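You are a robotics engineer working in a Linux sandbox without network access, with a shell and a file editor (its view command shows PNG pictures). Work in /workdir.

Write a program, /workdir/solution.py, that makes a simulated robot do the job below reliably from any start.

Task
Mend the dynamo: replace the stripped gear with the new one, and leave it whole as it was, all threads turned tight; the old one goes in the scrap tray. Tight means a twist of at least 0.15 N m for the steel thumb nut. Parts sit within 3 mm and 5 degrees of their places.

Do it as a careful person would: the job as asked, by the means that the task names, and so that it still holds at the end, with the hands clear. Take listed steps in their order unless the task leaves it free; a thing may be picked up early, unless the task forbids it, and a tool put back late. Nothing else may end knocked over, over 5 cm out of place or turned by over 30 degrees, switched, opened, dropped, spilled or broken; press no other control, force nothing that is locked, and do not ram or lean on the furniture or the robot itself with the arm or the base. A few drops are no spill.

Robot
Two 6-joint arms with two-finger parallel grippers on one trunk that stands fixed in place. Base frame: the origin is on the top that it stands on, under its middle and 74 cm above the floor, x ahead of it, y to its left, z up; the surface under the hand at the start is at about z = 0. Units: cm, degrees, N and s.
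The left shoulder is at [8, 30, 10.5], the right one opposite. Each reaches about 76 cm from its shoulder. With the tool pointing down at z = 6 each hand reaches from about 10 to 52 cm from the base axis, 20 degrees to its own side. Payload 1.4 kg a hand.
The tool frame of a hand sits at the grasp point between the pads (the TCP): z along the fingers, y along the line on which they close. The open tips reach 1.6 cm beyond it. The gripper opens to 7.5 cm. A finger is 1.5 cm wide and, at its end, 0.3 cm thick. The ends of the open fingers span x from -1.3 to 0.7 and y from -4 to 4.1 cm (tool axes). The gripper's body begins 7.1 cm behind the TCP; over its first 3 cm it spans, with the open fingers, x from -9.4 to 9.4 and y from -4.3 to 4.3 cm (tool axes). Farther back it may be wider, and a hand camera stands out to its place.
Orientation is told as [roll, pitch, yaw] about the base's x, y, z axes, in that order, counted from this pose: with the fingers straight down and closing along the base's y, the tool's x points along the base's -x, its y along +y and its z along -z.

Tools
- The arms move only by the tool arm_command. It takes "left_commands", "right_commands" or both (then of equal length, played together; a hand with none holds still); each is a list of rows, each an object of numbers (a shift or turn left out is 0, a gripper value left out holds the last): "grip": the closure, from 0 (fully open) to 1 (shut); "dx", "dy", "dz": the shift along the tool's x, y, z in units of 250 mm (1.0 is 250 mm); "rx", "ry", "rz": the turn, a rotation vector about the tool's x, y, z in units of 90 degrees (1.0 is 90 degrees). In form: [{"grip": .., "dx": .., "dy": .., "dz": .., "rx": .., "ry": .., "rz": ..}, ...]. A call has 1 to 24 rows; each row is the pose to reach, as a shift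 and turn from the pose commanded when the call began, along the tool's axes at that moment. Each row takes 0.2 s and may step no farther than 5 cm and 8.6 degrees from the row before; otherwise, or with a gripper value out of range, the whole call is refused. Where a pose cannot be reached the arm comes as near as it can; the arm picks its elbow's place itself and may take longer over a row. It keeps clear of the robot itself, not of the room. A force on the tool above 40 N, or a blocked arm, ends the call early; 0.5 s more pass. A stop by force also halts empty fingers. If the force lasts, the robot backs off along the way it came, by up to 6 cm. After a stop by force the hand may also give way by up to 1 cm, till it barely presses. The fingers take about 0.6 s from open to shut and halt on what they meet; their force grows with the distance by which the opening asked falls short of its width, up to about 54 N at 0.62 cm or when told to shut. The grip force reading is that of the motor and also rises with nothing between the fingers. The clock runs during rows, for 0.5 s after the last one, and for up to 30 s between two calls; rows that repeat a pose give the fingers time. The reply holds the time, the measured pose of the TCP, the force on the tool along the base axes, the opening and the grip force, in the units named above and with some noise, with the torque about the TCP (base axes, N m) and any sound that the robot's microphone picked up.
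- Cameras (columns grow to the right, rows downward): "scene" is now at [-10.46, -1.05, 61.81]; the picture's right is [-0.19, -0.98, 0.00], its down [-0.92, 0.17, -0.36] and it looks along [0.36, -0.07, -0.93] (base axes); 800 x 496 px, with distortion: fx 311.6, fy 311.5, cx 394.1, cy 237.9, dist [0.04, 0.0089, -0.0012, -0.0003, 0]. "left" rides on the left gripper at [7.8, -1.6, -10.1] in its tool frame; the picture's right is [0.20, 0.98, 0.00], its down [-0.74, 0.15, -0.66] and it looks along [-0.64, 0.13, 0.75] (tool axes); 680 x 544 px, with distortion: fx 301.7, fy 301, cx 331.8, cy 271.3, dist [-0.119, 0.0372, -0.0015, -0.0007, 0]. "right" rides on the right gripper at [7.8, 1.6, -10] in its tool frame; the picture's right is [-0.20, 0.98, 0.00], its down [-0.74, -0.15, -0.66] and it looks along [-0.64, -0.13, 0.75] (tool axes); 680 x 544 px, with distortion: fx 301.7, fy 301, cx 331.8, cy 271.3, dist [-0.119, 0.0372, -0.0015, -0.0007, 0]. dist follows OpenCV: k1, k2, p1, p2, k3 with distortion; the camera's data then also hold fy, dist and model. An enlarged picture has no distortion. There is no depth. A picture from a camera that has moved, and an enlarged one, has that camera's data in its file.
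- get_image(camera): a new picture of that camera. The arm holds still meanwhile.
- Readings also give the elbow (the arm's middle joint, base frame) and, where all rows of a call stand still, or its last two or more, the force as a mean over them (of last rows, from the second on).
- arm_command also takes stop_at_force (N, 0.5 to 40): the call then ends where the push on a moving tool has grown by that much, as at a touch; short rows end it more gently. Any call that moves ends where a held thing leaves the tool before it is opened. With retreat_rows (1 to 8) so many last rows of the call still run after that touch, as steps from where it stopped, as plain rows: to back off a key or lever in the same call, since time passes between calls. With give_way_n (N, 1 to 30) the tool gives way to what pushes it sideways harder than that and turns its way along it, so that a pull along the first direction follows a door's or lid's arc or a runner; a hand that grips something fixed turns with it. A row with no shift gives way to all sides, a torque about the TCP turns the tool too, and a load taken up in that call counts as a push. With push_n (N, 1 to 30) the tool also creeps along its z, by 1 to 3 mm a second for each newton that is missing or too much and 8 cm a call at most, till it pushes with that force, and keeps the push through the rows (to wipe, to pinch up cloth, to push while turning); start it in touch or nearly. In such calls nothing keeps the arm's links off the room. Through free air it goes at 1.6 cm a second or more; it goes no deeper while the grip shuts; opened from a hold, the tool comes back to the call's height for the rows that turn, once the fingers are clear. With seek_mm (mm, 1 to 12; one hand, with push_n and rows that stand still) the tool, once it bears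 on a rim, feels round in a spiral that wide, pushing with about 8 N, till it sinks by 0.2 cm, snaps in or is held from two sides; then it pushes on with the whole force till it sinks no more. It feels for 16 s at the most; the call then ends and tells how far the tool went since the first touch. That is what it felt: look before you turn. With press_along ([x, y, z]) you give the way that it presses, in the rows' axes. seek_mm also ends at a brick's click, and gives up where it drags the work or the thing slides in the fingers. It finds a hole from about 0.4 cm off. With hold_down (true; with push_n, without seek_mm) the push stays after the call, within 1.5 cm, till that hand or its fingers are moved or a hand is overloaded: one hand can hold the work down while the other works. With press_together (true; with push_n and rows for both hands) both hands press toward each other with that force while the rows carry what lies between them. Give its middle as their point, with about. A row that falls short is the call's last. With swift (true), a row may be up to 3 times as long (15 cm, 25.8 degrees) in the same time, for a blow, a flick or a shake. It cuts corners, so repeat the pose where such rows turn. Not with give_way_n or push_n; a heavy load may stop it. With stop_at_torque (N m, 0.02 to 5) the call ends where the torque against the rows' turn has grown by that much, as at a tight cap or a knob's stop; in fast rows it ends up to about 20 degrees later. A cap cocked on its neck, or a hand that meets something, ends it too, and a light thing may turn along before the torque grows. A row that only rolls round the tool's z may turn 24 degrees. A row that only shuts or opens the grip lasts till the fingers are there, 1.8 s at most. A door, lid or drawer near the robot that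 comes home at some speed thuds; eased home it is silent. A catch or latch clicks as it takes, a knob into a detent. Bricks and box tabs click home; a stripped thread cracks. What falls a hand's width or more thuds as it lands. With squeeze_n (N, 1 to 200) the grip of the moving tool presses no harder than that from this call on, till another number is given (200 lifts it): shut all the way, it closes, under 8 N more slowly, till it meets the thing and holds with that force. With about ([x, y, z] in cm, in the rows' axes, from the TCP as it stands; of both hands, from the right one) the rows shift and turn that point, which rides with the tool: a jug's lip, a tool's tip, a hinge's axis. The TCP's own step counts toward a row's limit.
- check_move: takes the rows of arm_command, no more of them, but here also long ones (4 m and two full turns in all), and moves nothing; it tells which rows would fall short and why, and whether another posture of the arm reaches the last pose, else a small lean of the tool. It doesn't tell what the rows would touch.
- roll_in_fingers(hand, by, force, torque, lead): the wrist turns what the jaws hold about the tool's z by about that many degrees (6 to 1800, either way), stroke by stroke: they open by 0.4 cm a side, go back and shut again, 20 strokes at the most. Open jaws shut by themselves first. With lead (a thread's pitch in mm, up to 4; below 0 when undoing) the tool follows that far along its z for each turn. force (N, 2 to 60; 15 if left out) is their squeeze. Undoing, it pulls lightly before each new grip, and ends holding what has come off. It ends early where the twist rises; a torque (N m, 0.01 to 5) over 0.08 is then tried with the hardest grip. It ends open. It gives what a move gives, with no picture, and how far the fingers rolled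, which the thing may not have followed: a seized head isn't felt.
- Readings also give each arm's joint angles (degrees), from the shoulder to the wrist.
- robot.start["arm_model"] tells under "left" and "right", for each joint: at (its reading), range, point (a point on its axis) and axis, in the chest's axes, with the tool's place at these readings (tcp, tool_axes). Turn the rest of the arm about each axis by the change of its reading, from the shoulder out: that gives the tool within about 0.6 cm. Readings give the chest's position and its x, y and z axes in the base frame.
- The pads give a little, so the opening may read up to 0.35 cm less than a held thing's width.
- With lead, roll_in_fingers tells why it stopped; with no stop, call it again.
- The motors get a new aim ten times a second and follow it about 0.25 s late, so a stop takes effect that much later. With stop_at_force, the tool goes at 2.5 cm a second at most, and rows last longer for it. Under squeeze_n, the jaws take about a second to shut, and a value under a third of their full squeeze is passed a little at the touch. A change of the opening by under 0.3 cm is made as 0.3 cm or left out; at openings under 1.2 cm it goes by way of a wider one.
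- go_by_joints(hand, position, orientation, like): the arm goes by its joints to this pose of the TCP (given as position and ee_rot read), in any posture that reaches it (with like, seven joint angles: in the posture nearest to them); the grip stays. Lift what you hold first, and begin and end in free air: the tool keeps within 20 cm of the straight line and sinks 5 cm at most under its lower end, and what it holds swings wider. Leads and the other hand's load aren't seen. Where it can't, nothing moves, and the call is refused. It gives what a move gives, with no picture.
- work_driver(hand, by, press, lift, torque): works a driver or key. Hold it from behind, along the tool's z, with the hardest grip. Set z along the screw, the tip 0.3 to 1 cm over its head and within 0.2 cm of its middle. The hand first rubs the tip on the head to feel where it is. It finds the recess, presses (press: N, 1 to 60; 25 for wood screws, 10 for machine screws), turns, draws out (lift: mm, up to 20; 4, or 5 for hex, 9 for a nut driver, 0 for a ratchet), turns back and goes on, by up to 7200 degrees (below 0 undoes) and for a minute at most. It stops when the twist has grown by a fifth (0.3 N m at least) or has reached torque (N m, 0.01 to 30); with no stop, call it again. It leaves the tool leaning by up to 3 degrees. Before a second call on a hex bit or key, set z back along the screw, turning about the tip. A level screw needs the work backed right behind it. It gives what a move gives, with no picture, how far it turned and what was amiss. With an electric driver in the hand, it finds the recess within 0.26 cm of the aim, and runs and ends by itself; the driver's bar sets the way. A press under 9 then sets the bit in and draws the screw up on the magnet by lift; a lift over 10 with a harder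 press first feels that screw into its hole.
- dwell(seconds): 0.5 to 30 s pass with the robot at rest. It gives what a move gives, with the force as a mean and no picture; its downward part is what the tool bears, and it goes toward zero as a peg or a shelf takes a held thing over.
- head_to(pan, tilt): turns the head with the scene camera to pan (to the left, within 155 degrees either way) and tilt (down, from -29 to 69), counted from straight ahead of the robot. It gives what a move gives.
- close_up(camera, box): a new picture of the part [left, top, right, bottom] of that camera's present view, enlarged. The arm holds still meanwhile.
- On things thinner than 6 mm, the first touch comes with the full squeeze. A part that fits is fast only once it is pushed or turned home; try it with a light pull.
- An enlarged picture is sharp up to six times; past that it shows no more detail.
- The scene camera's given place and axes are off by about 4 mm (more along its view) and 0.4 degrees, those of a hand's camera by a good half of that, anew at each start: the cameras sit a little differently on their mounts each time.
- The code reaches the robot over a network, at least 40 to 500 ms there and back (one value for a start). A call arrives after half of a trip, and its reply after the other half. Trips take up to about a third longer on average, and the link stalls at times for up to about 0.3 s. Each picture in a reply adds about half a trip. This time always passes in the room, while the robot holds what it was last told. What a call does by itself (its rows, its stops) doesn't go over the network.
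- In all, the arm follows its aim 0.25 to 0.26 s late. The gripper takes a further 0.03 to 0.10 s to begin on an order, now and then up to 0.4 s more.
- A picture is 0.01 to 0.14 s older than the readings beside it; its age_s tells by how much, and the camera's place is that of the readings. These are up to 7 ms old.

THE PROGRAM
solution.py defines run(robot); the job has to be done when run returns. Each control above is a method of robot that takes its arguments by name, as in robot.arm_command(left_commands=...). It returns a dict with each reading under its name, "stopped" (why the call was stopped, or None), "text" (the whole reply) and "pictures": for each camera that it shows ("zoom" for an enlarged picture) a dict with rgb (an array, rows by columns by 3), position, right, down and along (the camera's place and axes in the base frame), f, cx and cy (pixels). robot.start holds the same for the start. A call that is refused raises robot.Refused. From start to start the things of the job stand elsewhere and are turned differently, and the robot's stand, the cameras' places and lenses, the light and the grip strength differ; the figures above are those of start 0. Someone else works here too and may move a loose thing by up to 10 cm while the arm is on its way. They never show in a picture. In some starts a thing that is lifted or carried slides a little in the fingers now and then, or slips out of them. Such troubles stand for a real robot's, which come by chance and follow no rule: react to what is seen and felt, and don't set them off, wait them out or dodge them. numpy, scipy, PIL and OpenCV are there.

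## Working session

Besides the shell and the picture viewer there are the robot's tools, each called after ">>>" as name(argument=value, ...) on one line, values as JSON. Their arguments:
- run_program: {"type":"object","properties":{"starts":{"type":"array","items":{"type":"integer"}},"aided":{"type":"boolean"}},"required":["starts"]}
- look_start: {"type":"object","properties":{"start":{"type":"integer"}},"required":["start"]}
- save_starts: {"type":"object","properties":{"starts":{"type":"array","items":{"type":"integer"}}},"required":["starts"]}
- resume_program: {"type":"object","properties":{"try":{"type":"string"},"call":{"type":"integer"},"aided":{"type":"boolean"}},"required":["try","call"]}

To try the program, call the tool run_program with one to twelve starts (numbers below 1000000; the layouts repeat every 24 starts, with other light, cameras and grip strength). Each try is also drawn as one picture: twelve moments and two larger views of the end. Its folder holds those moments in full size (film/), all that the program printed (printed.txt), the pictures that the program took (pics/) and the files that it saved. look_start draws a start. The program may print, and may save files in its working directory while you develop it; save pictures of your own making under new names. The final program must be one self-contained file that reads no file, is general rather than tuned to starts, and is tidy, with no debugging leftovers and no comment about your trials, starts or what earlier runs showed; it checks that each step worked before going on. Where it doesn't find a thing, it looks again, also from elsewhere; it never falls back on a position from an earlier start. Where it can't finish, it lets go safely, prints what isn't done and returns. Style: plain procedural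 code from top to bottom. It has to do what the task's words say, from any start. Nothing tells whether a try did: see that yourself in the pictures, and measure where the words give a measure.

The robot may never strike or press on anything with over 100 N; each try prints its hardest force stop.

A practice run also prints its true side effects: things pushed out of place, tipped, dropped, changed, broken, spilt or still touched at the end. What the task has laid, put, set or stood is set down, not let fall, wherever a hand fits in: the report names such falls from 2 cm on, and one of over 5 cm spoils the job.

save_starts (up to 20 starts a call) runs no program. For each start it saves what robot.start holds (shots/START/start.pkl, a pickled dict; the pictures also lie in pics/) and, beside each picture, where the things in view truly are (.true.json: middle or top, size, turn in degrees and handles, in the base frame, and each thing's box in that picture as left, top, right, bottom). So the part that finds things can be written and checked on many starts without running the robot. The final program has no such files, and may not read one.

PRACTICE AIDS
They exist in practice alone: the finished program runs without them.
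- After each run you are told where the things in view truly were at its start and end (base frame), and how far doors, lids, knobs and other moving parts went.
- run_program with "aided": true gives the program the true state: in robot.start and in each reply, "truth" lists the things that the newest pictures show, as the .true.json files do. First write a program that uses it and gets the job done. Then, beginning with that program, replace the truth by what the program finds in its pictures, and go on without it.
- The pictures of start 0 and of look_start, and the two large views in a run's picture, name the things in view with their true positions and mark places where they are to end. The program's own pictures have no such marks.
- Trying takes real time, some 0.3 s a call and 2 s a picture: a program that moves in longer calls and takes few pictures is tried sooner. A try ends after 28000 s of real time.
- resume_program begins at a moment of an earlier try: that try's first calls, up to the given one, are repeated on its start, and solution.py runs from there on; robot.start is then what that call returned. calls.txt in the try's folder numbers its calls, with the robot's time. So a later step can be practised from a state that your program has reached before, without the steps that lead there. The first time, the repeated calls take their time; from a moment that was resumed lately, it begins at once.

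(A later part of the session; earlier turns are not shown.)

```bash
cd /workdir/dev; cat p4_handle.py
```

```text
# ---------------------------------------------------------------- handling parts

STUD = {'left': -10.0, 'right': 10.0}
ALONG = {'left': 0.0, 'right': 180.0}
SHAFT, PIN, LAST_GEAR = -3.48, 1.56, 4.5
# What stands on the case: the place along it, the radius and the top.
POSTS = [(SHAFT, 3.3, 4.6), (SHAFT, 1.0, 7.5), (PIN, 2.2, 4.6), (PIN, 0.9, 5.8), (LAST_GEAR, 1.3, 4.6),
         (LAST_GEAR, 0.9, 5.8), (STUD['left'], 0.7, 7.1), (STUD['right'], 0.7, 7.1)]
# The bar is laid down with one end on the knob, so that the fingers reach well round it: the poses of both.
PROP, PROPPED = pose(-8.5), pose(11.5, ry=6.7) @ pose(-11.5)
PITCH, NUT_SEAT, NUT_OFF = 0.1, 6.45, 7.09
TRAVEL = 12.5
SWERVE = [pose(z=-0.4), pose(0.45, 0, -0.7, 1, 0, 2), pose(0, 0.45, -0.7, 0, 1, 2), pose(z=-0.6), pose(z=-0.3), np.eye(4)]


def home_of(hand, name):
    """A part's place in the dynamo's frame."""
    u, level = {'knob': (SHAFT, 6.65), 'bar': (0, 5.98), 'nut': (STUD[hand], NUT_SEAT)}.get(name, (PIN, 4.0))
    return pose(u, 0, level)


def over(u, v, z, yaw):
    return dynamo() @ upright(u, v, z, yaw)


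def rest_pose(hand):
    return upright(21, 30 * SIDE[hand], 13, 0)


def rise(hand, z=TRAVEL, **options):
    goal = true_pose(hand)
    goal[2, 3] = z
    return move(hand, goal, **options)


def go(hand, goal, height=TRAVEL):
    """Up, across at a safe height and carefully down."""
    here = true_pose(hand)
    if np.linalg.norm(goal[:2, 3] - here[:2, 3]) > 1.5 or abs(wrap(heading(goal) - heading(here))) > 20:
        if here[2, 3] < height - 0.5:
            rise(hand, height)
        above = pose(z=max(height - goal[2, 3], 0)) @ goal
        for station in way_round(hand, here, above) + [above] * int(goal[2, 3] < height - 0.5):
            move(hand, station)
    move(hand, goal)


def retire(hand):
    go(hand, rest_pose(hand))


def lower(hand, goal, force=6):
    """Go down the last bit slowly, till the goal or till something is met."""
    for _ in range(3):
        before = true_pose(hand)[2, 3]
        arrived = move(hand, goal, pace=0.15, stop_at_force=force)
        left = true_pose(hand)[2, 3] - goal[2, 3]
        trace('  lower', left.round(2), S['read'][hand + '_force'], arrived)
        if arrived or left < 0.5 or before - true_pose(hand)[2, 3] < 0.15:
            return


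def settle(hand, aim, near=0.12):
    """Bring the open hand down to a pose that is given in the dynamo's frame, by looking and correcting."""
    for _ in range(8):
        look(hand)
        goal = dynamo() @ aim
        error = numbers(inv(true_pose(hand)) @ goal)
        trace('  settle', error.round(2))
        if np.hypot(*error[:2]) < near and abs(error[2]) < 1.5 * near and np.linalg.norm(error[3:]) < 1.2:
            return
        if np.hypot(*error[:2]) > (1.5 if error[2] > 1.5 else 0.7):
            above = pose(z=max(10.5, aim[2, 3] + 2) - aim[2, 3]) @ goal
            rise(hand, max(above[2, 3], true_pose(hand)[2, 3]))
            go(hand, above, above[2, 3])
        elif error[2] > 1:
            move(hand, goal, pace=0.5, stop_at_force=15)
        else:
            move(hand, goal, rest=1)
            if np.linalg.norm(error[:3]) < 2.5 * near:
                return
    if np.linalg.norm(error[:3]) > 0.5:
        raise Trouble(f'the {hand} hand does not get to its place on the dynamo')


def grip(hand, name, force=None):
    if abs(shut(hand, force or PARTS[name]['force']) - PARTS[name]['width']) < 0.25:
        S['held'][hand], S['span'][hand] = name, opening(hand)
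    trace('  grip', name, opening(hand), S['read'][hand + '_finger_force'])
    return S['held'][hand] == name


def lifts_alone(hand, grasp):
    """Lift what is gripped a little, a nut from under the bar's edge; where the case comes along, go down again."""
    u, v, z = carry(inv(dynamo()), grasp[:3, 3])
    if S['held'][hand] == 'nut' and 1.6 < abs(v) < 3.1 and 5 < z < 6.5:
        move(hand, pose(*dynamo()[:2, 1] * (3.4 * np.sign(v) - v), 0.25) @ grasp, pace=0.3)
    rise(hand, z + 2.2, pace=0.3)
    if on_case(grasp[:3, 3]) and 0.5 < case_raised(hand, u) < np.inf:
        lower(hand, grasp, 20)
        return False
    return True


def let_go(hand, name):
    S['held'][hand] = None
    set_opening(hand, PARTS[name]['width'] + 1.8)


def leave(hand, name):
    """Let go and lift the open fingers clear."""
    let_go(hand, name)
    rise(hand, max(11, true_pose(hand)[2, 3]))


def grasp_yaws(hand, name, thing):
    """The hand's headings for taking up a part or setting it down, the best first."""
    if name == 'bar':
        return heading(thing) + np.array([0, 180])
    u, v, _ = carry(inv(dynamo()), thing[:3, 3])
    away = np.array([u - np.clip(u, -11.5, 11.5), v])
    distance, bearing = from_foot(hand, thing[:3, 3])
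    turns = np.array([0, 30, -30, 60, -60, 90, -90, 120, -120, 180, 15, -15])
    if np.linalg.norm(away) < 6:
        yaw = heading(dynamo()) + np.degrees(np.arctan2(away[1], away[0]))
        turns = np.array([0, 30, -30, 180, 150, 210, 60, -60, 90, -90])
    elif name == 'knob':
        yaw = heading(thing)
    else:
        yaw = bearing + (45 * SIDE[hand] if distance < 18 else 0)
    if name == 'knob':
        yaw += wrap(heading(thing) - yaw, 30)
    return yaw + turns * SIDE[hand]


def along_axis(thing, height, yaw):
    """The pose of a hand that points down a thing's axis, at a height above its foot."""
    lean = np.cross([0, 0, 1], thing[:3, 2]) * (lean_of(thing) > 3)
    return pose(*thing[:3, 3], *np.degrees(lean)) @ upright(0, 0, height, yaw)


def trespass(T):
    """By how many steps of 2 cm the gripper's body reaches into the room behind the work, where the leaflet leans."""
    x, y, z = carry(T, [[x, y, -7.1] for x in (-9.4, 9.4) for y in (-4.3, 4.3)]).T
    return np.max((x - 30 - 0.36 * z) * (np.abs(y) < 30), initial=0) // 2


def best_grasp(hand, name, grasps):
    for grasp in grasps if name == 'bar' else sorted(grasps, key=trespass):
        if reachable(hand, grasp):
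            return grasp
    raise Trouble(f'the {name} is out of reach')


def room_below(grasp):
    """How far the half open fingers can go down from a pose before they meet the table, the dynamo or a part."""
    finger = np.linspace(FINGER_HULL[:4], FINGER_HULL[4:8], 9).reshape(-1, 3)
    finger = np.vstack([finger + [0, y, 0] for y in (1.9, 2.45)])
    points = carry(grasp, np.vstack([finger, finger * [1, -1, 1]]))
    floor = CASE_HIGH[2] * (np.abs(carry(inv(dynamo()), points)[:, :2]) - CASE_HIGH[:2] < 0.3).all(1)
    posts = [(dynamo() @ pose(u), radius, top) for u, radius, top in POSTS]
    posts += [(T, PARTS[name]['size'] / 2, T[2, 3] + 2) for (_, name), T in S['place'].items() if name != 'bar']
    for T, radius, top in posts:
        floor = np.maximum(floor, top * (np.linalg.norm(points[:, :2] - T[:2, 3], axis=1) < radius + 0.3))
    return np.min(points[:, 2] - floor)


def bar_grasps(bar, tried):
    """The hand's poses on the bar, as deep as there is room; first those that are free, untried and near its middle."""
    options = []
    for shift in np.arange(-6, 7) * 1.4:
        for turn in (0, 180):
            grasp = along_axis(bar @ pose(shift), TIP, heading(bar) + turn)
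            depth = min(room_below(grasp) + 0.15, -PARTS['bar']['tips'])
            repeats = sum(np.linalg.norm((grasp - T)[:2, 3]) < 2 for T in tried)
            cost = 0.12 * abs(shift) + turn / 150 - 0.4 * depth + 5 * (depth < -0.5) + 2 * repeats + trespass(grasp)
            options.append((cost, grasp @ pose(z=max(depth, -0.2))))
    return [grasp for _, grasp in sorted(options, key=lambda option: option[0])]


def grasp_pose(hand, name, thing, tried=()):
    """The hand's pose on an upright part, other than those that have been tried."""
    if name == 'bar':
        return best_grasp(hand, name, bar_grasps(thing, tried))
    yaws = np.roll(grasp_yaws(hand, name, thing), -len(tried))
    return best_grasp(hand, name, [along_axis(thing, PARTS[name]['tips'] + TIP, yaw) for yaw in yaws])


def viewpoints(hand, name, near):
    """Poses from which the hand's camera sees a place: from straight above, then from round about."""
    views = []
    for shift in ((0, 0), (-7, 0), (6, 0), (0, -9), (0, 9), (-7, -9), (-7, 9)):
        x, y = near[:2, 3] + shift
        distance, bearing = from_foot(hand, np.array([np.clip(x, 12 if abs(y) < 18 else 0, 26 if abs(y) < 39 else 40), y]))
        place = carry(pose(*FOOT[hand], rz=bearing), [np.clip(distance, 15, 42), 0, TRAVEL])
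        for yaw in [*grasp_yaws(hand, name, near), bearing]:
            q = joints_for(hand, upright(*place, yaw))
            if joint_margin(q) > -6 and abs(q[5]) < 108:
                views.append(upright(*place, yaw))
                break
    return views


def find(hand, name):
    """Look for an upright part where it was last known to be and round about; give its pose, or None."""
    for view in viewpoints(hand, name, S['place'][hand, name]):
        go(hand, view)
        pic = picture(hand)
        sight_case(hand, pic)
        found = spot(hand, pic, name, S['place'][hand, name])
        if found is not None:
            S['place'][hand, name] = found
            return found
    return None


def inspect(hand, name, near):
    """Look at a place from three sides for a part in any attitude; give a score and the pose of its waist."""
    place, views = viewpoints(hand, name, near)[0][:3, 3], []
    point = np.r_[near[:2, 3], 5.5 if on_case(near[:3, 3]) else 1.5]
    for roll in np.array([-95, 0, 95]) * (1 if backward(hand, read_pose(hand))[5] * SIDE[hand] < 0 else -1):
        go(hand, upright(*place, yaw_at_roll(hand, place, roll)))
        sight_case(hand, picture(hand))
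        views.append(edge_view(hand, name, point))
    score, waist = best_pose(views, name, near)
    trace('inspect', name, round(score, 2), waist[:3, 3].round(2), round(lean_of(waist)), truth_near(name, waist)); keep(hand, name, near, views, score, waist)
    on_open_table, by_leaflet = abs(waist[1, 3]) > 38, waist[0, 3] > 29.5 and abs(waist[1, 3]) < 29
    return score + 0.05 * on_open_table - 0.04 * by_leaflet, waist


def search(hand, name):
    """Look for a fallen part where it fell, and then at the likeliest places round about; give the pose of its waist."""
    near = S['place'][hand, name]
    tried, fits = [near], [inspect(hand, name, near)]
    for view in viewpoints(hand, name, near) * 2:
        if fits[-1][0] > 0.12 or len(fits) > 5:
            break
        go(hand, view)
        found = [(score, T) for score, T in patches(hand, picture(hand), name, near, 22)
                 if all(np.linalg.norm((T - U)[:2, 3]) > 3 for U in tried) and could_lie(name, T[:3, 3] + [0, 0, 1])]
        if found:
            tried.append(max(found, key=lambda patch: patch[0])[1])
            fits.append(inspect(hand, name, tried[-1]))
    score, waist = max(fits, key=lambda fit: fit[0])
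    if score < 0.09:
        raise Trouble(f'the {name} is not to be found')
    return waist


def footprint(length, width):
    """The pattern of an oblong, with room for the fingers about its middle and about the prop."""
    return lambda u, v: share((np.abs(u) < length / 2) & (np.abs(v) < width / 2)
                              | (np.minimum(np.hypot(u, v), np.hypot(u + length / 3, v)) < 4.2))


def bare_place(hand, length, width, liked, yaws):
    """A pose on the bare table beside an arm with so much room about it, near the place liked; y counts outward."""
    s, bare = SIDE[hand], False
    for x, y, yaw, enough in ((25, 44, 90, 0.98), (28, 46, -45, 0.96), (19, 44, 60, 0.94), (28, 41, 90, 0.9)):
        go(hand, upright(x, s * y, TRAVEL, s * yaw))
        grid, colour, seen = plan_view(picture(hand), hand_camera(hand), 0, (5, s * 46 - 16), (50, s * 46 + 16), 0.25)
        bare |= is_bare(colour) & seen
        reach = np.linalg.norm(grid[..., :2] - FOOT[hand], axis=-1)
        barred = (reach < 19) | (reach > 32) | (s * grid[..., 1] < 40)
        bias = -0.003 * np.linalg.norm(grid[..., :2] * [1, s] - liked, axis=-1) - barred
        score, place = best_places(grid, bare, 14, footprint(length, width), s * np.array(yaws), bias=bias)[0]
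        trace('bare', length, round(score, 3), numbers(place).round(1))
        if score > enough:
            return place
    raise Trouble('there is no room on the table to lay a part down')


def most_tilt(name, waist):
    """How far a hand that holds a part on the table can tilt and keep its body clear."""
    return 34.5 + 4.6 * max(waist_height(name, waist), 0.9)


def across_waist(hand, name, waist, bench):
    """A grasp across a round part's waist; on the bench it leans the way the part does, so as to turn it far."""
    lean, azimuth = lean_of(waist), np.degrees(np.arctan2(waist[1, 2], waist[0, 2]))
    liked = grasp_yaws(hand, name, waist)[0] if bench is None else heading(bench)
    yaws = azimuth + np.array([0, 180, 90, -90][:4 if abs(lean - 90) < 30 and bench is None else 2])
    if lean > 165 or lean < 15:
        yaws = liked + np.arange(-180, 180, 30)
    grasps = []
    for yaw in sorted(yaws, key=lambda yaw: abs(wrap(yaw - liked))):
        tilt = min(most_tilt(name, waist), lean / 2) * (bench is not None and abs(wrap(yaw - liked)) < 25)
        height = max(0.55 + 0.01 * tilt - waist_height(name, waist), 0)
        tilt *= 1 if abs(wrap(yaw - azimuth)) < 90 else -1
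        grasps.append(pose(*waist[:3, 3] + [0, 0, height], rz=yaw) @ pose(ry=tilt) @ upright(0, 0, TIP - 0.45, 0))
    return best_grasp(hand, name, grasps)


def turn_up(hand, name, waist, bench):
    """Take a round part by its waist and set it down nearer to upright on a bare stretch of the table, the bench;
    give the bench's pose."""
    if bench is not None and np.linalg.norm((waist - bench)[:2, 3]) > 4:
        bench = None
    grasp = across_waist(hand, name, waist, bench)
    set_opening(hand, 4.2 if name == 'nut' else 6.4)
    go(hand, pose(z=3.5) @ grasp)
    view = edge_view(hand, name, waist[:3, 3])
    seen, *_ = likely_poses([view], name, waist[:3, 3], [pose(*-waist[:3, 3]) @ waist], [(waist[2, 3], [0])], 0.8) + [waist]
    trace('  closer', (seen - waist)[:3, 3].round(2), numbers(grasp @ DOWN).round(1))
    grasp = seen @ inv(waist) @ grasp
    move(hand, pose(z=1.2) @ grasp, pace=0.5, stop_at_force=15)
    lower(hand, grasp, 10)
    if shut(hand, PARTS[name]['force']) < 0.4:
        trace('  missed')
        set_opening(hand, 4.2)
        return bench
    S['held'][hand], S['span'][hand] = name, opening(hand)
    held = inv(true_pose(hand)) @ seen
    trace('  took', opening(hand), numbers(held).round(1))
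    if not lifts_alone(hand, grasp):
        leave(hand, name)
        raise Trouble(f'the {name} is caught on the dynamo')
    if bench is None:
        bench = bare_place(hand, 0, 0, (26, 44), [0])
        bench = bench @ pose(rz=from_foot(hand, bench[:3, 3])[1] - 75 * SIDE[hand])
    options = [bench @ pose(ry=tilt) @ DOWN @ held for tilt in np.arange(-48, 49, 2)]
    options = [T for T in options if lean_of(T @ inv(held) @ DOWN) < most_tilt(name, T)]
    goal = min(options, key=lambda T: min(lean_of(T), 110) + 0.05 * lean_of(T @ inv(held) @ DOWN))
    goal[:3, 3] = bench[:3, 3] + [0, 0, waist_height(name, goal)]
    trace('  set at', round(lean_of(goal)), numbers(goal @ inv(held) @ DOWN).round(1))
    go(hand, pose(z=2) @ goal @ inv(held), min(true_pose(hand)[2, 3] + 2, TRAVEL))
    lower(hand, pose(z=-0.9) @ goal @ inv(held))
    S['held'][hand], S['place'][hand, name] = None, bench
    set_opening(hand, min(opening(hand) + 1.8, 7.5))
    rise(hand, 8)
    return bench


def find_fallen(hand, name, askew):
    """Find a part in any attitude; stand it upright if it is not, or if it is thought askew. Give the pose of its foot."""
    bench = None
    S['fallen'].add((hand, name))
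    set_opening(hand, 7.5)
    for _ in range(7):
        waist = search(hand, name)
        if name == 'bar' or lean_of(waist) < 25 and not askew:
            middle = along_axis(waist, 0, heading(waist) if name == 'bar' else 0) @ DOWN
            S['place'][hand, name] = middle @ pose(z=-SOLIDS[name]['waist'])
            return S['place'][hand, name]
        S['place'][hand, name] = pose(*waist[:3, 3])
        bench, askew = turn_up(hand, name, waist, bench), False
    raise Trouble(f'the {name} could not be turned upright')


def awkward(held):
    """Whether the bar is held back to front or off its middle."""
    return abs(heading(DOWN @ held)) > 90 or abs(held[0, 3]) > 3.4


def pick(hand, name):
    """Take up a part that lies about; give its pose in the tool frame."""
    tried = []
    for attempt in range(7):
        near = None if (hand, name) in S['fallen'] else find(hand, name)
        if near is None:
            near = find_fallen(hand, name, attempt % 2)
        let_go(hand, name)
        grasp = grasp_pose(hand, name, near, tried)
        tried.append(grasp)
        trace('  grasp', name, numbers(inv(near) @ grasp @ DOWN).round(2))
        go(hand, grasp @ pose(z=-4.0))
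        doubt = 0.6 if (hand, name) in S['fallen'] else 0.2
        found = spot_closely(hand, name, near, np.arange(-doubt, doubt + 0.1, 0.2))
        if found is None:
            continue
        x, y, z, _, _, turn = numbers(inv(near) @ found)
        found = near @ pose(x, y, np.clip(z, -doubt, doubt), rz=turn)
        grasp = found @ pose(rz=0 if name in ('bar', 'knob') else -turn) @ inv(near) @ grasp
        S['place'][hand, name] = found
        move(hand, grasp @ pose(z=-1.0), pace=0.5, stop_at_force=15)
        lower(hand, grasp, 10)
        grasp = grasp @ pose(z=(inv(grasp) @ true_pose(hand))[2, 3])
        held, tips = inv(grasp) @ found, (inv(found) @ grasp)[2, 3] - TIP
        trace('  tips', round(tips, 2))
        if tips < max(PARTS[name]['tips'], 0) + 0.7 and grip(hand, name) and lifts_alone(hand, grasp):
            held = held if name == 'bar' and awkward(held) else in_hand(hand, name, held)
            if held is not None:
                S['fallen'].discard((hand, name))
                return held
            lower(hand, grasp)
        leave(hand, name)
    raise Trouble(f'the {name} could not be taken up')


def set_down(hand, name, place, goal):
    """Lower what is held till it stands at a place, and let go; goal is the hand's pose then."""
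    go(hand, pose(z=1.2) @ goal, min(true_pose(hand)[2, 3], TRAVEL))
    lower(hand, pose(z=-0.45) @ goal)
    leave(hand, name)
    S['place'][hand, name] = place


def pass_with_bar(held, goal):
    """Carry the bar lengthwise through the gap in front of the left arm's foot."""
    rise('left', 11)
    start = (true_pose('left') @ held)[1, 3]
    gates = [pose(22.5, 22, 9.5, rz=-90), pose(24, 39, 9.5, rz=-65)]
    for gate in gates if goal[1, 3] > start else gates[::-1]:
        if min(start, goal[1, 3]) - 2 < gate[1, 3] < max(start, goal[1, 3]) + 2:
            move('left', gate @ inv(held))


def part_pose(hand, held):
    return inv(dynamo()) @ true_pose(hand) @ held


def still_held(hand, name, held):
    """Measure anew how a part sits in the hand."""
    found = in_hand(hand, name, held)
    if found is None:
        send(hand, [np.eye(4)] * 3)
        found = in_hand(hand, name, held)
    return held if found is None else found


def hover(hand, name, held, target):
    """Hold a part at a pose in the dynamo's frame. As the joints stick, each correction ends on the same path."""
    holes = [[u, 0, 0] for u in (STUD.values() if name == 'bar' else [0])]
    for _ in range(3):
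        look(hand)
        goal = dynamo() @ target @ inv(held)
        if np.linalg.norm(goal[:2, 3] - true_pose(hand)[:2, 3]) < 1.5:
            break
        go(hand, pose(z=max(11 - goal[2, 3], 1)) @ goal, 11)
    move(hand, dynamo() @ target @ inv(held), pace=1.2)
    held = still_held(hand, name, held)
    for attempt in range(7):
        step = inv(true_pose(hand)) @ dynamo() @ target @ inv(held)
        if np.linalg.norm(step[:3, 3]) > 1.5 or np.linalg.norm(numbers(step)[3:]) > 5:
            go(hand, dynamo() @ target @ inv(held), 11)
        else:
            send(hand, [step @ swerve for swerve in SWERVE])
        look(hand)
        miss = carry(part_pose(hand, held), holes) - carry(target, holes)
        trace('  hover', miss.round(2).tolist(), numbers(inv(target) @ part_pose(hand, held))[3:].round(1))
        if np.linalg.norm(miss[:, :2], axis=1).max() < 0.05 + 0.01 * attempt:
            break
    return held


def thread_on(hand, name, held, target, depth, deep_enough):
    """Lower a held part over its pin, studs or shaft from a pose just above; give its pose in the hand."""
    for shift in ((0, 0), (0, 0), (0.08, 0), (-0.08, 0), (0, 0.08), (0, -0.08)):
        held = hover(hand, name, held, pose(*shift) @ target)
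        top = true_pose(hand)[2, 3]
        lower(hand, pose(z=target[2, 3] - part_pose(hand, held)[2, 3] - depth) @ true_pose(hand), 8)
        held = still_held(hand, name, held)
        look(hand)
        trace('threaded', name, numbers(part_pose(hand, held)).round(2), S['read'][hand + '_force'])
        if part_pose(hand, held)[2, 3] < deep_enough:
            return held
        rise(hand, top + 0.2, pace=0.5)
    raise Trouble(f'the {name} does not go on')


def yaw_at_roll(hand, place, roll):
    """The heading that the hand has over this place when its last joint reads roll."""
    yaw = heading(forward(hand, joints_for(hand, upright(*place, 0)) * [1, 1, 1, 1, 1, 0]))
    for _ in range(12):
        yaw += np.clip(roll - SIDE[hand] * joints_for(hand, upright(*place, yaw))[5], -40, 40) * 0.8
    return yaw


def stroke_ends(hand):
    """The least and the greatest heading, in the dynamo's frame, that the wrist can take on its nut."""
    place = carry(dynamo(), [STUD[hand], 0, 8.6])
    return [yaw_at_roll(hand, place, roll) - heading(dynamo()) for roll in (-111, 111)]


def turn_nut(hand, level, yaw, **options):
    """Turn the gripped nut to a heading, following its thread; give its new level, and whether the turn ran to its end."""
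    start = winding(hand, true_pose(hand))

    def level_at(T):
        return np.clip(level + PITCH * (winding(hand, T) - start) / 360, NUT_SEAT, NUT_OFF + 0.06)

    height = level_at(over(STUD[hand], 0, 8.6, yaw)) + PARTS['nut']['tips'] + TIP
    arrived = move(hand, over(STUD[hand], 0, height, yaw), **options)
    loosen_dynamo(0.05, 0.25)
    show(hand, f'turned {level_at(true_pose(hand)):.2f}')
    return level_at(true_pose(hand)), arrived


def comes_free(hand, u):
    """Lift what is gripped a little; where the case comes along, go down again."""
    look(hand)
    start, lifted = true_pose(hand)[2, 3], 0.0
    for step in (0.6, 0.6):
        send(hand, [pose(z=-step * f) for f in (0.33, 0.67, 1)])
        lifted += step
        gap = true_pose(hand)[2, 3] - start - case_raised(hand, u)
        trace(f'pulled {lifted} gap {gap:.2f}', S['read'][hand + '_force'])
        if gap < 0.4 * lifted:
            send(hand, [pose(z=lifted * f) for f in (0.33, 0.67, 1)])
            loosen_dynamo(0.1, 0.4)
            return False
    return True


def seat_level(hand, name):
    """Look from above whether a part is on its stud, pin or shaft; give its foot's level, or None."""
    home = home_of(hand, name)
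    for back, turn in ((1.5, 0), (1.5, 35), (3.0, -35)):
        go(hand, dynamo() @ pose(home[0, 3], rz=ALONG[hand] + turn) @ upright(-back, 0, 11.5, 0), 11.5)
        look(hand)
        level = level_on_axis(hand, name, home)
        if level is not None:
            return level
    return None
```

```bash
cd /workdir/dev; cat p5_job.py; cat p3_more.py
```

```text
# ---------------------------------------------------------------- taking apart

def wake(hand):
    """Learn how a hand and its camera truly sit, from its own fingers and from three views of the dynamo."""
    y, z = read_pose(hand)[1:3, 3]
    move(hand, upright(22, y, max(z, 13), 0))
    for turn in (0, 30, -30):
        move(hand, rest_pose(hand) @ pose(rz=turn))
        if fit_mount(hand, picture(hand)):
            break
    else:
        raise Trouble(f'the {hand} camera does not show its fingers')
    for share_of_stud, yaw in ((0.9, -20), (0.5, 25), (0.7, 0)):
        go(hand, over(share_of_stud * STUD[hand], 0, TRAVEL + 0.5, ALONG[hand] + yaw))
        look(hand)


def take_off(hand, name, level):
    """Grip a part on the dynamo and draw it off upward; give its pose in the tool frame."""
    yaw = 200 if hand == 'right' else 0
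    home = home_of(hand, name)
    aim = upright(home[0, 3], 0, level + PARTS[name]['tips'] + TIP, yaw)
    for _ in range(3):
        let_go(hand, name)
        go(hand, over(home[0, 3], 0, 11, yaw), 11)
        settle(hand, aim)
        if grip(hand, name) and lifts_alone(hand, dynamo() @ aim):
            rise(hand, max(11, aim[2, 3] + 3))
            return DOWN @ pose(z=-TIP - PARTS[name]['tips'], rz=-yaw)
    raise Trouble(f'the {name} does not come off')


def grip_nut(hand, level, yaw, force):
    let_go(hand, 'nut')
    aim = upright(STUD[hand], 0, level + PARTS['nut']['tips'] + TIP, yaw)
    if np.linalg.norm((dynamo() @ aim - true_pose(hand))[:3, 3]) < 1:
        move(hand, dynamo() @ aim, pace=1.5, spin=18, swift=True, rest=1)
    else:
        go(hand, over(STUD[hand], 0, 11, yaw), 11)
    settle(hand, aim)
    if not grip(hand, 'nut', force):
        S['place'][hand, 'nut'] = dynamo() @ home_of(hand, 'nut')
        raise Slipped(f'the {hand} hand has missed its nut')


def undo_nut(hand, level):
    """Unscrew a nut, stroke by stroke, till it lifts off; give its pose in the tool frame."""
    for stroke in range(18):
        first, last = stroke_ends(hand)
        grip_nut(hand, level, first, 200 if stroke == 0 else None)
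        level, _ = turn_nut(hand, level, last, spin=10.5, swift=True)
        if level > NUT_OFF - 0.04 and comes_free(hand, STUD[hand]):
            return DOWN @ pose(z=-TIP - PARTS['nut']['tips'])
    raise Trouble('a nut does not come off')


def after_slip(hand, name, slip):
    """Tell of a slip; give the part's level where it has stayed on its stud, pin or shaft."""
    print(slip)
    leave(hand, name)
    away = (S['place'][hand, name] - dynamo() @ home_of(hand, name))[:2, 3]
    level = seat_level(hand, name) if np.linalg.norm(away) < 2.5 else None
    if level is None:
        S['fallen'].add((hand, name))
    return level


def get_hold(hand, name, level):
    if level is None:
        return pick(hand, name)
    return undo_nut(hand, level) if name == 'nut' else take_off(hand, name, level)


def remove(hand, name, put_away):
    """Take a part off the dynamo and put it away; take it up again where it slips out."""
    level = home_of(hand, name)[2, 3]
    for _ in range(5):
        try:
            if put_away(hand, name, get_hold(hand, name, level)):
                return
            level = None
        except Slipped as slip:
            level = after_slip(hand, name, slip)
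    raise Trouble(f'the {name} could not be put away')


def park(hand, name, held):
    """Stand a part at the place chosen for it, a nut on the case beside its stud."""
    if name == 'nut':
        rise(hand, 10.3, pace=0.7)
        place = pose(0.9 * STUD[hand], 3.65, CASE_HIGH[2])
        aim = inv(dynamo()) @ grasp_pose(hand, name, dynamo() @ place)
        go(hand, pose(z=4.5) @ dynamo() @ aim, 10.3)
        look(hand)
        place, goal = dynamo() @ place, dynamo() @ aim
    elif name == 'bar':
        place = S['parking'] @ PROPPED
        goal = place @ inv(held)
        pass_with_bar(held, place)
    else:
        place = pose(*(S['parking'] @ PROP)[:3, 3])
        goal = grasp_pose(hand, name, place)
    set_down(hand, name, place @ pose(rz=heading(goal @ held) - heading(place)), goal)
    return True


def find_tray(hand):
    near = pose(*(S['tray'] if S['tray'] is not None else rest_pose(hand)[:2, 3]))
    for view in viewpoints(hand, 'old gear', near):
        go(hand, view, 10.5)
        pic = picture(hand)
        S['tray'] = spot_tray(pic, hand_camera(hand))
        if S['tray'] is not None:
            return pose(*S['tray'], 0.4)
    raise Trouble('the scrap tray is not to be found')


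def scrap(hand, name, _):
    """Lay the old gear in the scrap tray; tell whether it is then seen there."""
    place = find_tray(hand)
    for _ in range(3):
        goal = grasp_pose(hand, name, place)
        go(hand, pose(z=4) @ goal, 10.5)
        middle = spot_tray(picture(hand), hand_camera(hand))
        if middle is not None and np.linalg.norm(middle - place[:2, 3]) < 1.5:
            break
        place = find_tray(hand)
    set_down(hand, name, place, goal)
    gear = find(hand, name)
    middle = spot_tray(picture(hand), hand_camera(hand))
    return gear is not None and np.linalg.norm(gear[:2, 3] - (find_tray(hand)[:2, 3] if middle is None else middle)) < 4.5


# ---------------------------------------------------------------- putting together

def put_gear_on(hand, name, held):
    """Set the new gear on its pin with its teeth between those of the large gear."""
    go(hand, over(PIN + 2, 0, 10.5, 0), 10.5)
    look(hand)
    middle = carry(dynamo(), [SHAFT, 0, 4.6])
    pic = enlarged(hand, carry(inv(true_pose(hand)), middle), 9)
    phase = tooth_phase(pic, inv(dynamo()) @ hand_camera(hand), [SHAFT, 0, 4.6], 3.0, 30,
                        contrast(pic['soft'][..., 0], pic['soft'][..., 2]))
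    trace('phase', round(phase, 1))
    held = still_held(hand, name, held)
    base = heading(DOWN @ held)
    held = thread_on(hand, name, held, pose(PIN, 0, 6.0, rz=base + wrap(9 - 1.5 * phase - base, 18)), 2.15, 5.2)
    for turn in (5, -10, 15, -20, 25, -15):
        if part_pose(hand, held)[2, 3] < 4.25:
            break
        move(hand, true_pose(hand) @ held @ pose(rz=turn) @ inv(held), spin=1.5, pivot=held[:3, 3], push_n=4)
        held = still_held(hand, name, held)
        look(hand)
        trace('wiggled', numbers(part_pose(hand, held)).round(2))
    leave(hand, name)


def put_bar_on(hand, name, held):
    if awkward(held):
        park(hand, name, held)
        held = pick(hand, name)
    pass_with_bar(held, dynamo())
    go(hand, over(0, 0, 11, -heading(DOWN @ held)), 11)
    thread_on(hand, name, still_held(hand, name, held), pose(0, 0, 7.8), 2.1, 6.25)
    leave(hand, name)


def start_nut(hand, held):
    """Turn a held nut onto its stud till a light pull no longer lifts it off."""
    u = STUD[hand]
    for shift in ((0, 0), (0, 0), (0.08, 0), (-0.08, 0), (0, 0.08), (0, -0.08)):
        first, last = stroke_ends(hand)
        base = heading(DOWN @ held)
        go(hand, over(u, 0, 10.5, last), 10.5)
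        held = hover(hand, 'nut', still_held(hand, 'nut', held), pose(*shift) @ pose(u, 0, 7.4, rz=last + base))
        lower(hand, pose(z=-0.6) @ true_pose(hand), 5)
        for yaw in np.linspace(last, first, 3)[1:]:
            look(hand)
            goal = dynamo() @ pose(u, 0, part_pose(hand, held)[2, 3], rz=yaw + base) @ inv(held)
            move(hand, goal, pivot=held[:3, 3], push_n=4)
            show(hand, 'starting')
        loosen_dynamo(0.05, 0.25)
        send(hand, [np.eye(4)] * 3, push_n=1)
        if not comes_free(hand, u):
            return
    raise Trouble('a nut does not take on its thread')


def draw_clear(hand):
    """Ease this end of the case a little away by its gripped nut, where it stands close to a foot of the robot."""
    for _ in range(2):
        feet = (ROBOT_FEET - dynamo()[:2, 3]) @ dynamo()[:2, :2]
        feet, core = feet[feet[:, 0] * STUD[hand] > 0], np.array(CASE_HIGH[:2]) - 1
        gap = min(np.clip(feet, -core, core) - feet, key=np.linalg.norm, default=core)
        trace('room', round(np.linalg.norm(gap) - 1, 2))
        if np.linalg.norm(gap) > 2.1:
            return
        shift = (inv(true_pose(hand)) @ dynamo())[:3, :2] @ (2.7 * unit(gap) - gap)
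        lifts, shares = np.interp(range(20), [-1, 3, 14, 18], [0, 1, 1, 0]), np.interp(range(20), [4, 11], [0, 1])
        send(hand, [pose(*shift * part - [0, 0, lift]) for lift, part in zip(lifts, shares)])
        loosen_dynamo(0.6, 3)
        look(hand)


def twist_home(hand):
    """Turn a gripped nut on in small steps; tell whether the twist has come to well above what counts as tight."""
    twists = []
    while len(twists) < 14 and abs(backward(hand, read_pose(hand))[5]) < 114:
        twists.append(send(hand, [pose(rz=3)] * 3)[hand + '_torque'][2])
        if len(twists) > 1 and np.mean(twists[-2:]) > 0.42:
            trace('twists', twists)
            return True
    trace('twists', twists)
    return False


def do_up_nut(hand, level):
    """Screw a started nut down, lightly gripped at first and with the hardest grip near its seat."""
    for _ in range(16):
        first, last = stroke_ends(hand)
        if level > NUT_SEAT + 0.125:
            grip_nut(hand, level, last, None)
            if level < NUT_SEAT + 0.3:
                draw_clear(hand)
            level, _ = turn_nut(hand, level, first, spin=10.5, swift=True)
            continue
        grip_nut(hand, level, last, 200)
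        level, arrived = turn_nut(hand, level, first, stop_at_torque=0.22)
        if not arrived and twist_home(hand):
            return leave(hand, 'nut')
    raise Trouble('a nut does not get tight')


def put_nut_on(hand, _, held):
    start_nut(hand, held)
    do_up_nut(hand, NUT_OFF - 0.09)


def put_knob_on(hand, name, held):
    base = heading(DOWN @ held)
    yaw = 0 if abs(base) < 45 else base + wrap(-base, 30)
    go(hand, over(SHAFT, 0, 11.5, yaw - base), 11.5)
    thread_on(hand, name, still_held(hand, name, held), pose(SHAFT, 0, 7.8, rz=yaw), 0.95, 7.25)
    shut(hand, 200)
    S['heard'] = ''
    for force in (24, 30, 30):
        send(hand, [np.eye(4)] * 10, push_n=force)
        show(hand, 'pushed')
        if 'snap' in S['heard']:
            break
    send(hand, [np.eye(4)] * 6, push_n=2)
    leave(hand, name)


def install(hand, name, put_on):
    """Take up a part and fit it to the dynamo, till it is seen to sit at its place."""
    level, home = None, home_of(hand, name)
    for _ in range(5):
        try:
            put_on(hand, name, get_hold(hand, name, level))
            S['place'][hand, name] = dynamo() @ home
            level = seat_level(hand, name)
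            if level is not None and level < home[2, 3] + 0.2:
                return
        except Slipped as slip:
            level = after_slip(hand, name, slip)
    raise Trouble(f'the {name} could not be brought to its place')


# ---------------------------------------------------------------- the job

def survey():
    pic = prepared(S['robot'].start['pictures']['scene'])
    find_dynamo(pic)
    S['tray'] = spot_tray(pic, camera_pose(pic))
    wake('left')
    S['place']['left', 'new gear'] = pose(*rest_pose('left')[:2, 3], 0.3)
    if find('left', 'new gear') is None:
        raise Trouble('the new gear is not to be found')


def room_for_bar():
    return bare_place('left', 26, 5.6, (31, 44), [-45, -55, -65])


def knob_off():
    S['parking'] = room_for_bar()
    remove('left', 'knob', park)


def left_nut_off():
    remove('left', 'nut', park)
    retire('left')


def right_nut_off():
    wake('right')
    remove('right', 'nut', park)
    retire('right')


def bar_off():
    knob = find('left', 'knob')
    shift = np.inf if knob is None else (knob - S['parking'] @ PROP)[:2, 3]
    S['parking'] = pose(*shift) @ S['parking'] if np.linalg.norm(shift) < 2 else room_for_bar()
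    remove('left', 'bar', park)
    retire('left')


def old_gear_out():
    remove('right', 'old gear', scrap)
    retire('right')


def new_gear_in():
    install('left', 'new gear', put_gear_on)


def bar_on():
    install('left', 'bar', put_bar_on)


def left_nut_on():
    install('left', 'nut', put_nut_on)
    retire('left')


def right_nut_on():
    install('right', 'nut', put_nut_on)
    retire('right')


def knob_on():
    install('left', 'knob', put_knob_on)
    retire('left')


STEPS = [('finding the dynamo and the new gear', survey), ('taking the knob off', knob_off),
         ('taking the left nut off', left_nut_off), ('taking the right nut off', right_nut_off),
         ('taking the cover bar off', bar_off), ('putting the stripped gear in the scrap tray', old_gear_out),
         ('fitting the new gear', new_gear_in), ('putting the cover bar back', bar_on),
         ('screwing the left nut tight', left_nut_on), ('screwing the right nut tight', right_nut_on),
         ('pressing the knob on', knob_on)]


def stand_down(hand):
    """Set down what the hand still holds, open it and lift it clear."""
    name, S['held'][hand] = S['held'][hand], None
    if name:
        goal = true_pose(hand)
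        goal[2, 3] = PARTS[name]['tips'] + TIP - 0.3
        lower(hand, goal)
    set_opening(hand, min(opening(hand) + 1.8, 7.5))
    rise(hand, max(TRAVEL, true_pose(hand)[2, 3]))


def run(robot):
    begin(robot)
    for done, (_, step) in enumerate(STEPS):
        try:
            step()
        except Exception as trouble:
            print(f'Stopped, as {trouble}. Not done: ' + '; '.join(text for text, _ in STEPS[done:]) + '.')
            for hand in SIDE:
                stand_down(hand)
            return
    print('The dynamo is mended, and the stripped gear lies in the scrap tray.')


# ---------------------------------------------------------------- recognising a part that has fallen

# The parts as stacks of cylinders (radius, low, high) with further rings on their faces (radius, level); the level
# of the waist, which is the middle of the widest cylinder, the size of the smallest detail that counts, and the
# blur that smooths teeth away.
SOLIDS = {
    'nut': dict(stack=[(0.75, 0, 0.4), (1.21, 0.6, 1.45)], rings=[(0.335, 0), (0.335, 1.45)],
                waist=1.0, grain=0.08, blur=0.7),
    'knob': dict(stack=[(1.0, 0, 0.8), (2.3, 1.05, 2.1)], rings=[(0.36, 0), (1.4, 2.25)],
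                 waist=1.55, grain=0.15, blur=0.7),
    'new gear': dict(stack=[(0.875, 0.6, 1.8), (1.98, 0, 0.6)], rings=[(0.325, 0), (0.325, 1.8)],
                     waist=0.3, grain=0.17, blur=1.5),
    'bar': dict(waist=0.5, grain=0.22, blur=0.7)}
SOLIDS['old gear'] = SOLIDS['new gear']
FIELD = 64


def attitudes(name, yaw):
    if name == 'bar':
        return [pose(rz=yaw + turn) @ pose(ry=pitch) for turn in range(-88, 90, 4) for pitch in (0, 8, -8, 17, -17)]
    return [pose(rz=azimuth) @ pose(ry=lean) for lean in (0, 20, 40, 65, 90, 115, 140, 160, 180)
            for azimuth in np.linspace(0, 360, int(1 + 18 * np.sin(np.radians(lean))), endpoint=False)]


def solid_outline(name, eye):
    """Points and directions along those edges of a part that an eye sees, with the part's waist as origin."""
    solid, parts = SOLIDS[name], []
    eye = eye + [0, 0, solid['waist']]
    if name == 'bar':
        points, _, along = wall_outline(OUTLINES[name], eye)
        return points - [0, 0, solid['waist']], along
    for radius, level in [(r, z) for r, *levels in solid['stack'] for z in levels] + solid['rings']:
        a = np.linspace(0, 2 * np.pi, int(3.2 * radius / solid['grain']), endpoint=False)
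        parts.append(np.stack([radius * np.cos(a), radius * np.sin(a), level + 0 * a, -np.sin(a), np.cos(a), 0 * a], 1))
    for radius, low, high in solid['stack']:
        z = np.arange(low + solid['grain'], high, 2 * solid['grain'])
        for side in (-1, 1) if np.hypot(*eye[:2]) > 0.3 * abs(eye[2]) else ():
            a = np.arctan2(eye[1], eye[0]) + side * np.arccos(min(radius / np.hypot(*eye[:2]), 1))
            parts.append(np.stack(np.broadcast_arrays(radius * np.cos(a), radius * np.sin(a), z, 0, 0, 1), 1))
    points, along = np.hsplit(np.vstack(parts), 2)
    rays = points[:, None] + unit(eye - points)[:, None] * np.geomspace(0.1, 4, 14)[:, None]
    out, up = np.hypot(rays[..., 0], rays[..., 1]), rays[..., 2]
    hidden = np.any([(out < r - 0.01) & (up > low + 0.01) & (up < high - 0.01) for r, low, high in solid['stack']], (0, 2))
    return points[~hidden] - [0, 0, solid['waist']], along[~hidden]


def edge_view(hand, name, point):
    """A close-up, redrawn as if the camera faced a point, as a field of the doubled directions of the edges
    that lie next to the part's colour."""
    grain, camera = SOLIDS[name]['grain'], hand_camera(hand)
    pic = picture(hand) if name == 'bar' else enlarged(hand, carry(inv(true_pose(hand)), point), 2.3 * FIELD * grain)
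    turn = Rotation.align_vectors([point - camera[:3, 3]], [camera[:3, 2]])[0].as_rotvec(degrees=True)
    T = pose(*camera[:3, 3], *turn) @ pose(*-camera[:3, 3]) @ camera
    f = np.linalg.norm(point - camera[:3, 3]) / grain
    x, y = np.meshgrid(*[np.arange(-FIELD, FIELD) / f] * 2)
    rays = carry(inv(camera) @ T, np.stack([x, y, 1 + 0 * x], -1))
    pixels = project(pic, rays)
    tone = cv2.GaussianBlur(pic['tone'], (0, 0), SOLIDS[name]['blur'] * pic['f'] / f)
    down, right = np.gradient(sample(tone, pixels), axis=(0, 1))
    field = np.sum((right + 1j * down) ** 2, -1) * in_view(pic, pixels)
    coloured = colour_of(name)(sample(pic['soft'], pixels))
    near = np.minimum(4 * cv2.GaussianBlur(coloured.astype(np.float32), (0, 0), 2.5), 1)
    return dict(f=f, cx=FIELD, cy=FIELD, back=inv(T), field=near * field / (np.abs(field) + 0.0016))


def template(view, name, T):
    """The pixels of a part's edges in a view, the weights that the field gets there, and the score due to chance."""
    T = view['back'] @ T
    points, along = solid_outline(name, inv(T)[:3, 3])
    at = project(view, carry(T, points))
    tangent = (project(view, carry(T, points + SOLIDS[name]['grain'] * along)) - at) @ [1, 1j]
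    crowd = np.exp(-np.sum((at[:, None] - at) ** 2, -1) / 4) @ np.abs(tangent)
    weights = -np.conj(tangent ** 2) / (np.abs(tangent) * crowd + 1e-9) / 55
    return at, weights, 0.25 * np.abs(weights).sum() + 0.04 * min(7 * np.hypot(*(inv(view['back']) @ T)[:2, 2]), 1)


def likeness(views, name, T):
    """How well a pose fits the views, each of which may be off a little."""
    shifts = np.stack(np.meshgrid(*[np.linspace(-2.4, 2.4, 9)] * 2), -1).reshape(-1, 2)
    strain = 0.5 * np.sum((shifts * min(SOLIDS[name]['grain'], 0.12)) ** 2, 1)
    scores = []
    for view in views:
        at, weights, chance = template(view, name, T)
        scores.append(np.max(np.real(sample(view['field'], at + shifts[:, None]) @ weights) - strain) - chance)
    return np.mean(scores)


def could_lie(name, points):
    """Whether a part can rest with its waist at these points: on the dynamo or low beside it, and neither under
    the leaflet nor where another part is."""
    x, y, z = points.T
    beyond = (np.abs(carry(inv(dynamo()), points)[..., :2]) - CASE_HIGH[:2]).max(-1)
    others = [T for key, T in S['place'].items() if key not in S['fallen'] and key[1] != 'bar']
    others += [dynamo() @ pose(u) for u in (*STUD.values(), LAST_GEAR)]
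    clear = np.all([np.hypot(x - T[0, 3], y - T[1, 3]) > 1.7 for T in others], 0) | (name == 'bar')
    borne = ((z > 4) | (beyond > -0.5)) & ((z < 3.3) | (beyond < PARTS[name]['size'] - 1.5))
    return clear & borne & ((x < 31.5) | (np.abs(y) > 29))


def likely_poses(views, name, point, turns, levels, spread):
    """For each attitude and each level, the pose of a part's waist near them that fits the views best; the best first."""
    found, grain = [], SOLIDS[name]['grain']
    spectra = [np.fft.fft2(view['field']) for view in views]
    across = np.arange(-spread, spread, grain)
    for level, heights in levels:
        middle = np.r_[point[:2], level]
        grid = np.stack(np.meshgrid(across, across, heights), -1).reshape(-1, 3) + middle
        grid = grid[could_lie(name, grid)]
        cells = [np.round(project(view, carry(view['back'], grid))).astype(int).T % (2 * FIELD) for view in views]
        for turn in turns if len(grid) else ():
            total = 0
            for view, spectrum, (columns, rows) in zip(views, spectra, cells):
                at, weights, chance = template(view, name, pose(*middle) @ turn)
                kernel = np.zeros_like(spectrum)
                offsets = np.round(project(view, carry(view['back'], middle)) - at).astype(int) % (2 * FIELD)
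                np.add.at(kernel, (offsets[:, 1], offsets[:, 0]), weights)
                scores = np.fft.ifft2(spectrum * np.fft.fft2(kernel)).real - chance
                total += (scores + cv2.dilate(scores, np.ones((3 if grain > 0.1 else 5,) * 2)) * 3)[rows, columns]
            found.append((total.max(), pose(*grid[total.argmax()]) @ turn))
    return [T for _, T in sorted(found, key=lambda entry: -entry[0])]


def refined(views, name, T):
    """Climb from a pose to the one that fits best; give the score and the pose."""
    grain, best = SOLIDS[name]['grain'], likeness(views, name, T)
    steps = np.diag([grain, grain, 0.3, 8, 3, 1.5]) if name == 'bar' else np.diag([grain, grain, 0.3, 8, 8, 0])[:5]
    for step in [sign * scale * step for scale in (1, 1, 0.4, 0.4) for step in steps for sign in (1, -1)]:
        for _ in range(4):
            trial = pose(*step[:3]) @ T @ pose(0, 0, 0, *step[3:])
            score = likeness(views, name, trial)
            if score <= best:
                break
            best, T = score, trial
    return best, T


def best_pose(views, name, near):
    """The score and the pose of a part's waist that fit the views of a place best."""
    levels = [(level, np.arange(-1.25, 1.3, 0.25)) for level in (1.4, 4.2, 5.6, 8.2)]
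    distinct, spread = [], min(38 * SOLIDS[name]['grain'], 5)
    for T in likely_poses(views, name, near[:3, 3], attitudes(name, heading(near)), levels, spread):
        if len(distinct) < 5 and all(T[:3, 2] @ U[:3, 2] < 0.98 or np.linalg.norm((T - U)[:3, 3]) > 1 for U in distinct):
            distinct.append(T)
    return max((refined(views, name, T) for T in distinct), key=lambda fit: fit[0], default=(0, near))


def waist_height(name, T):
    """How high a round part's waist lies above its lowest point."""
    solid = SOLIDS[name]
    return max(r * np.hypot(*T[:2, 2]) - (z - solid['waist']) * T[2, 2] for r, *levels in solid['stack'] for z in levels)
```

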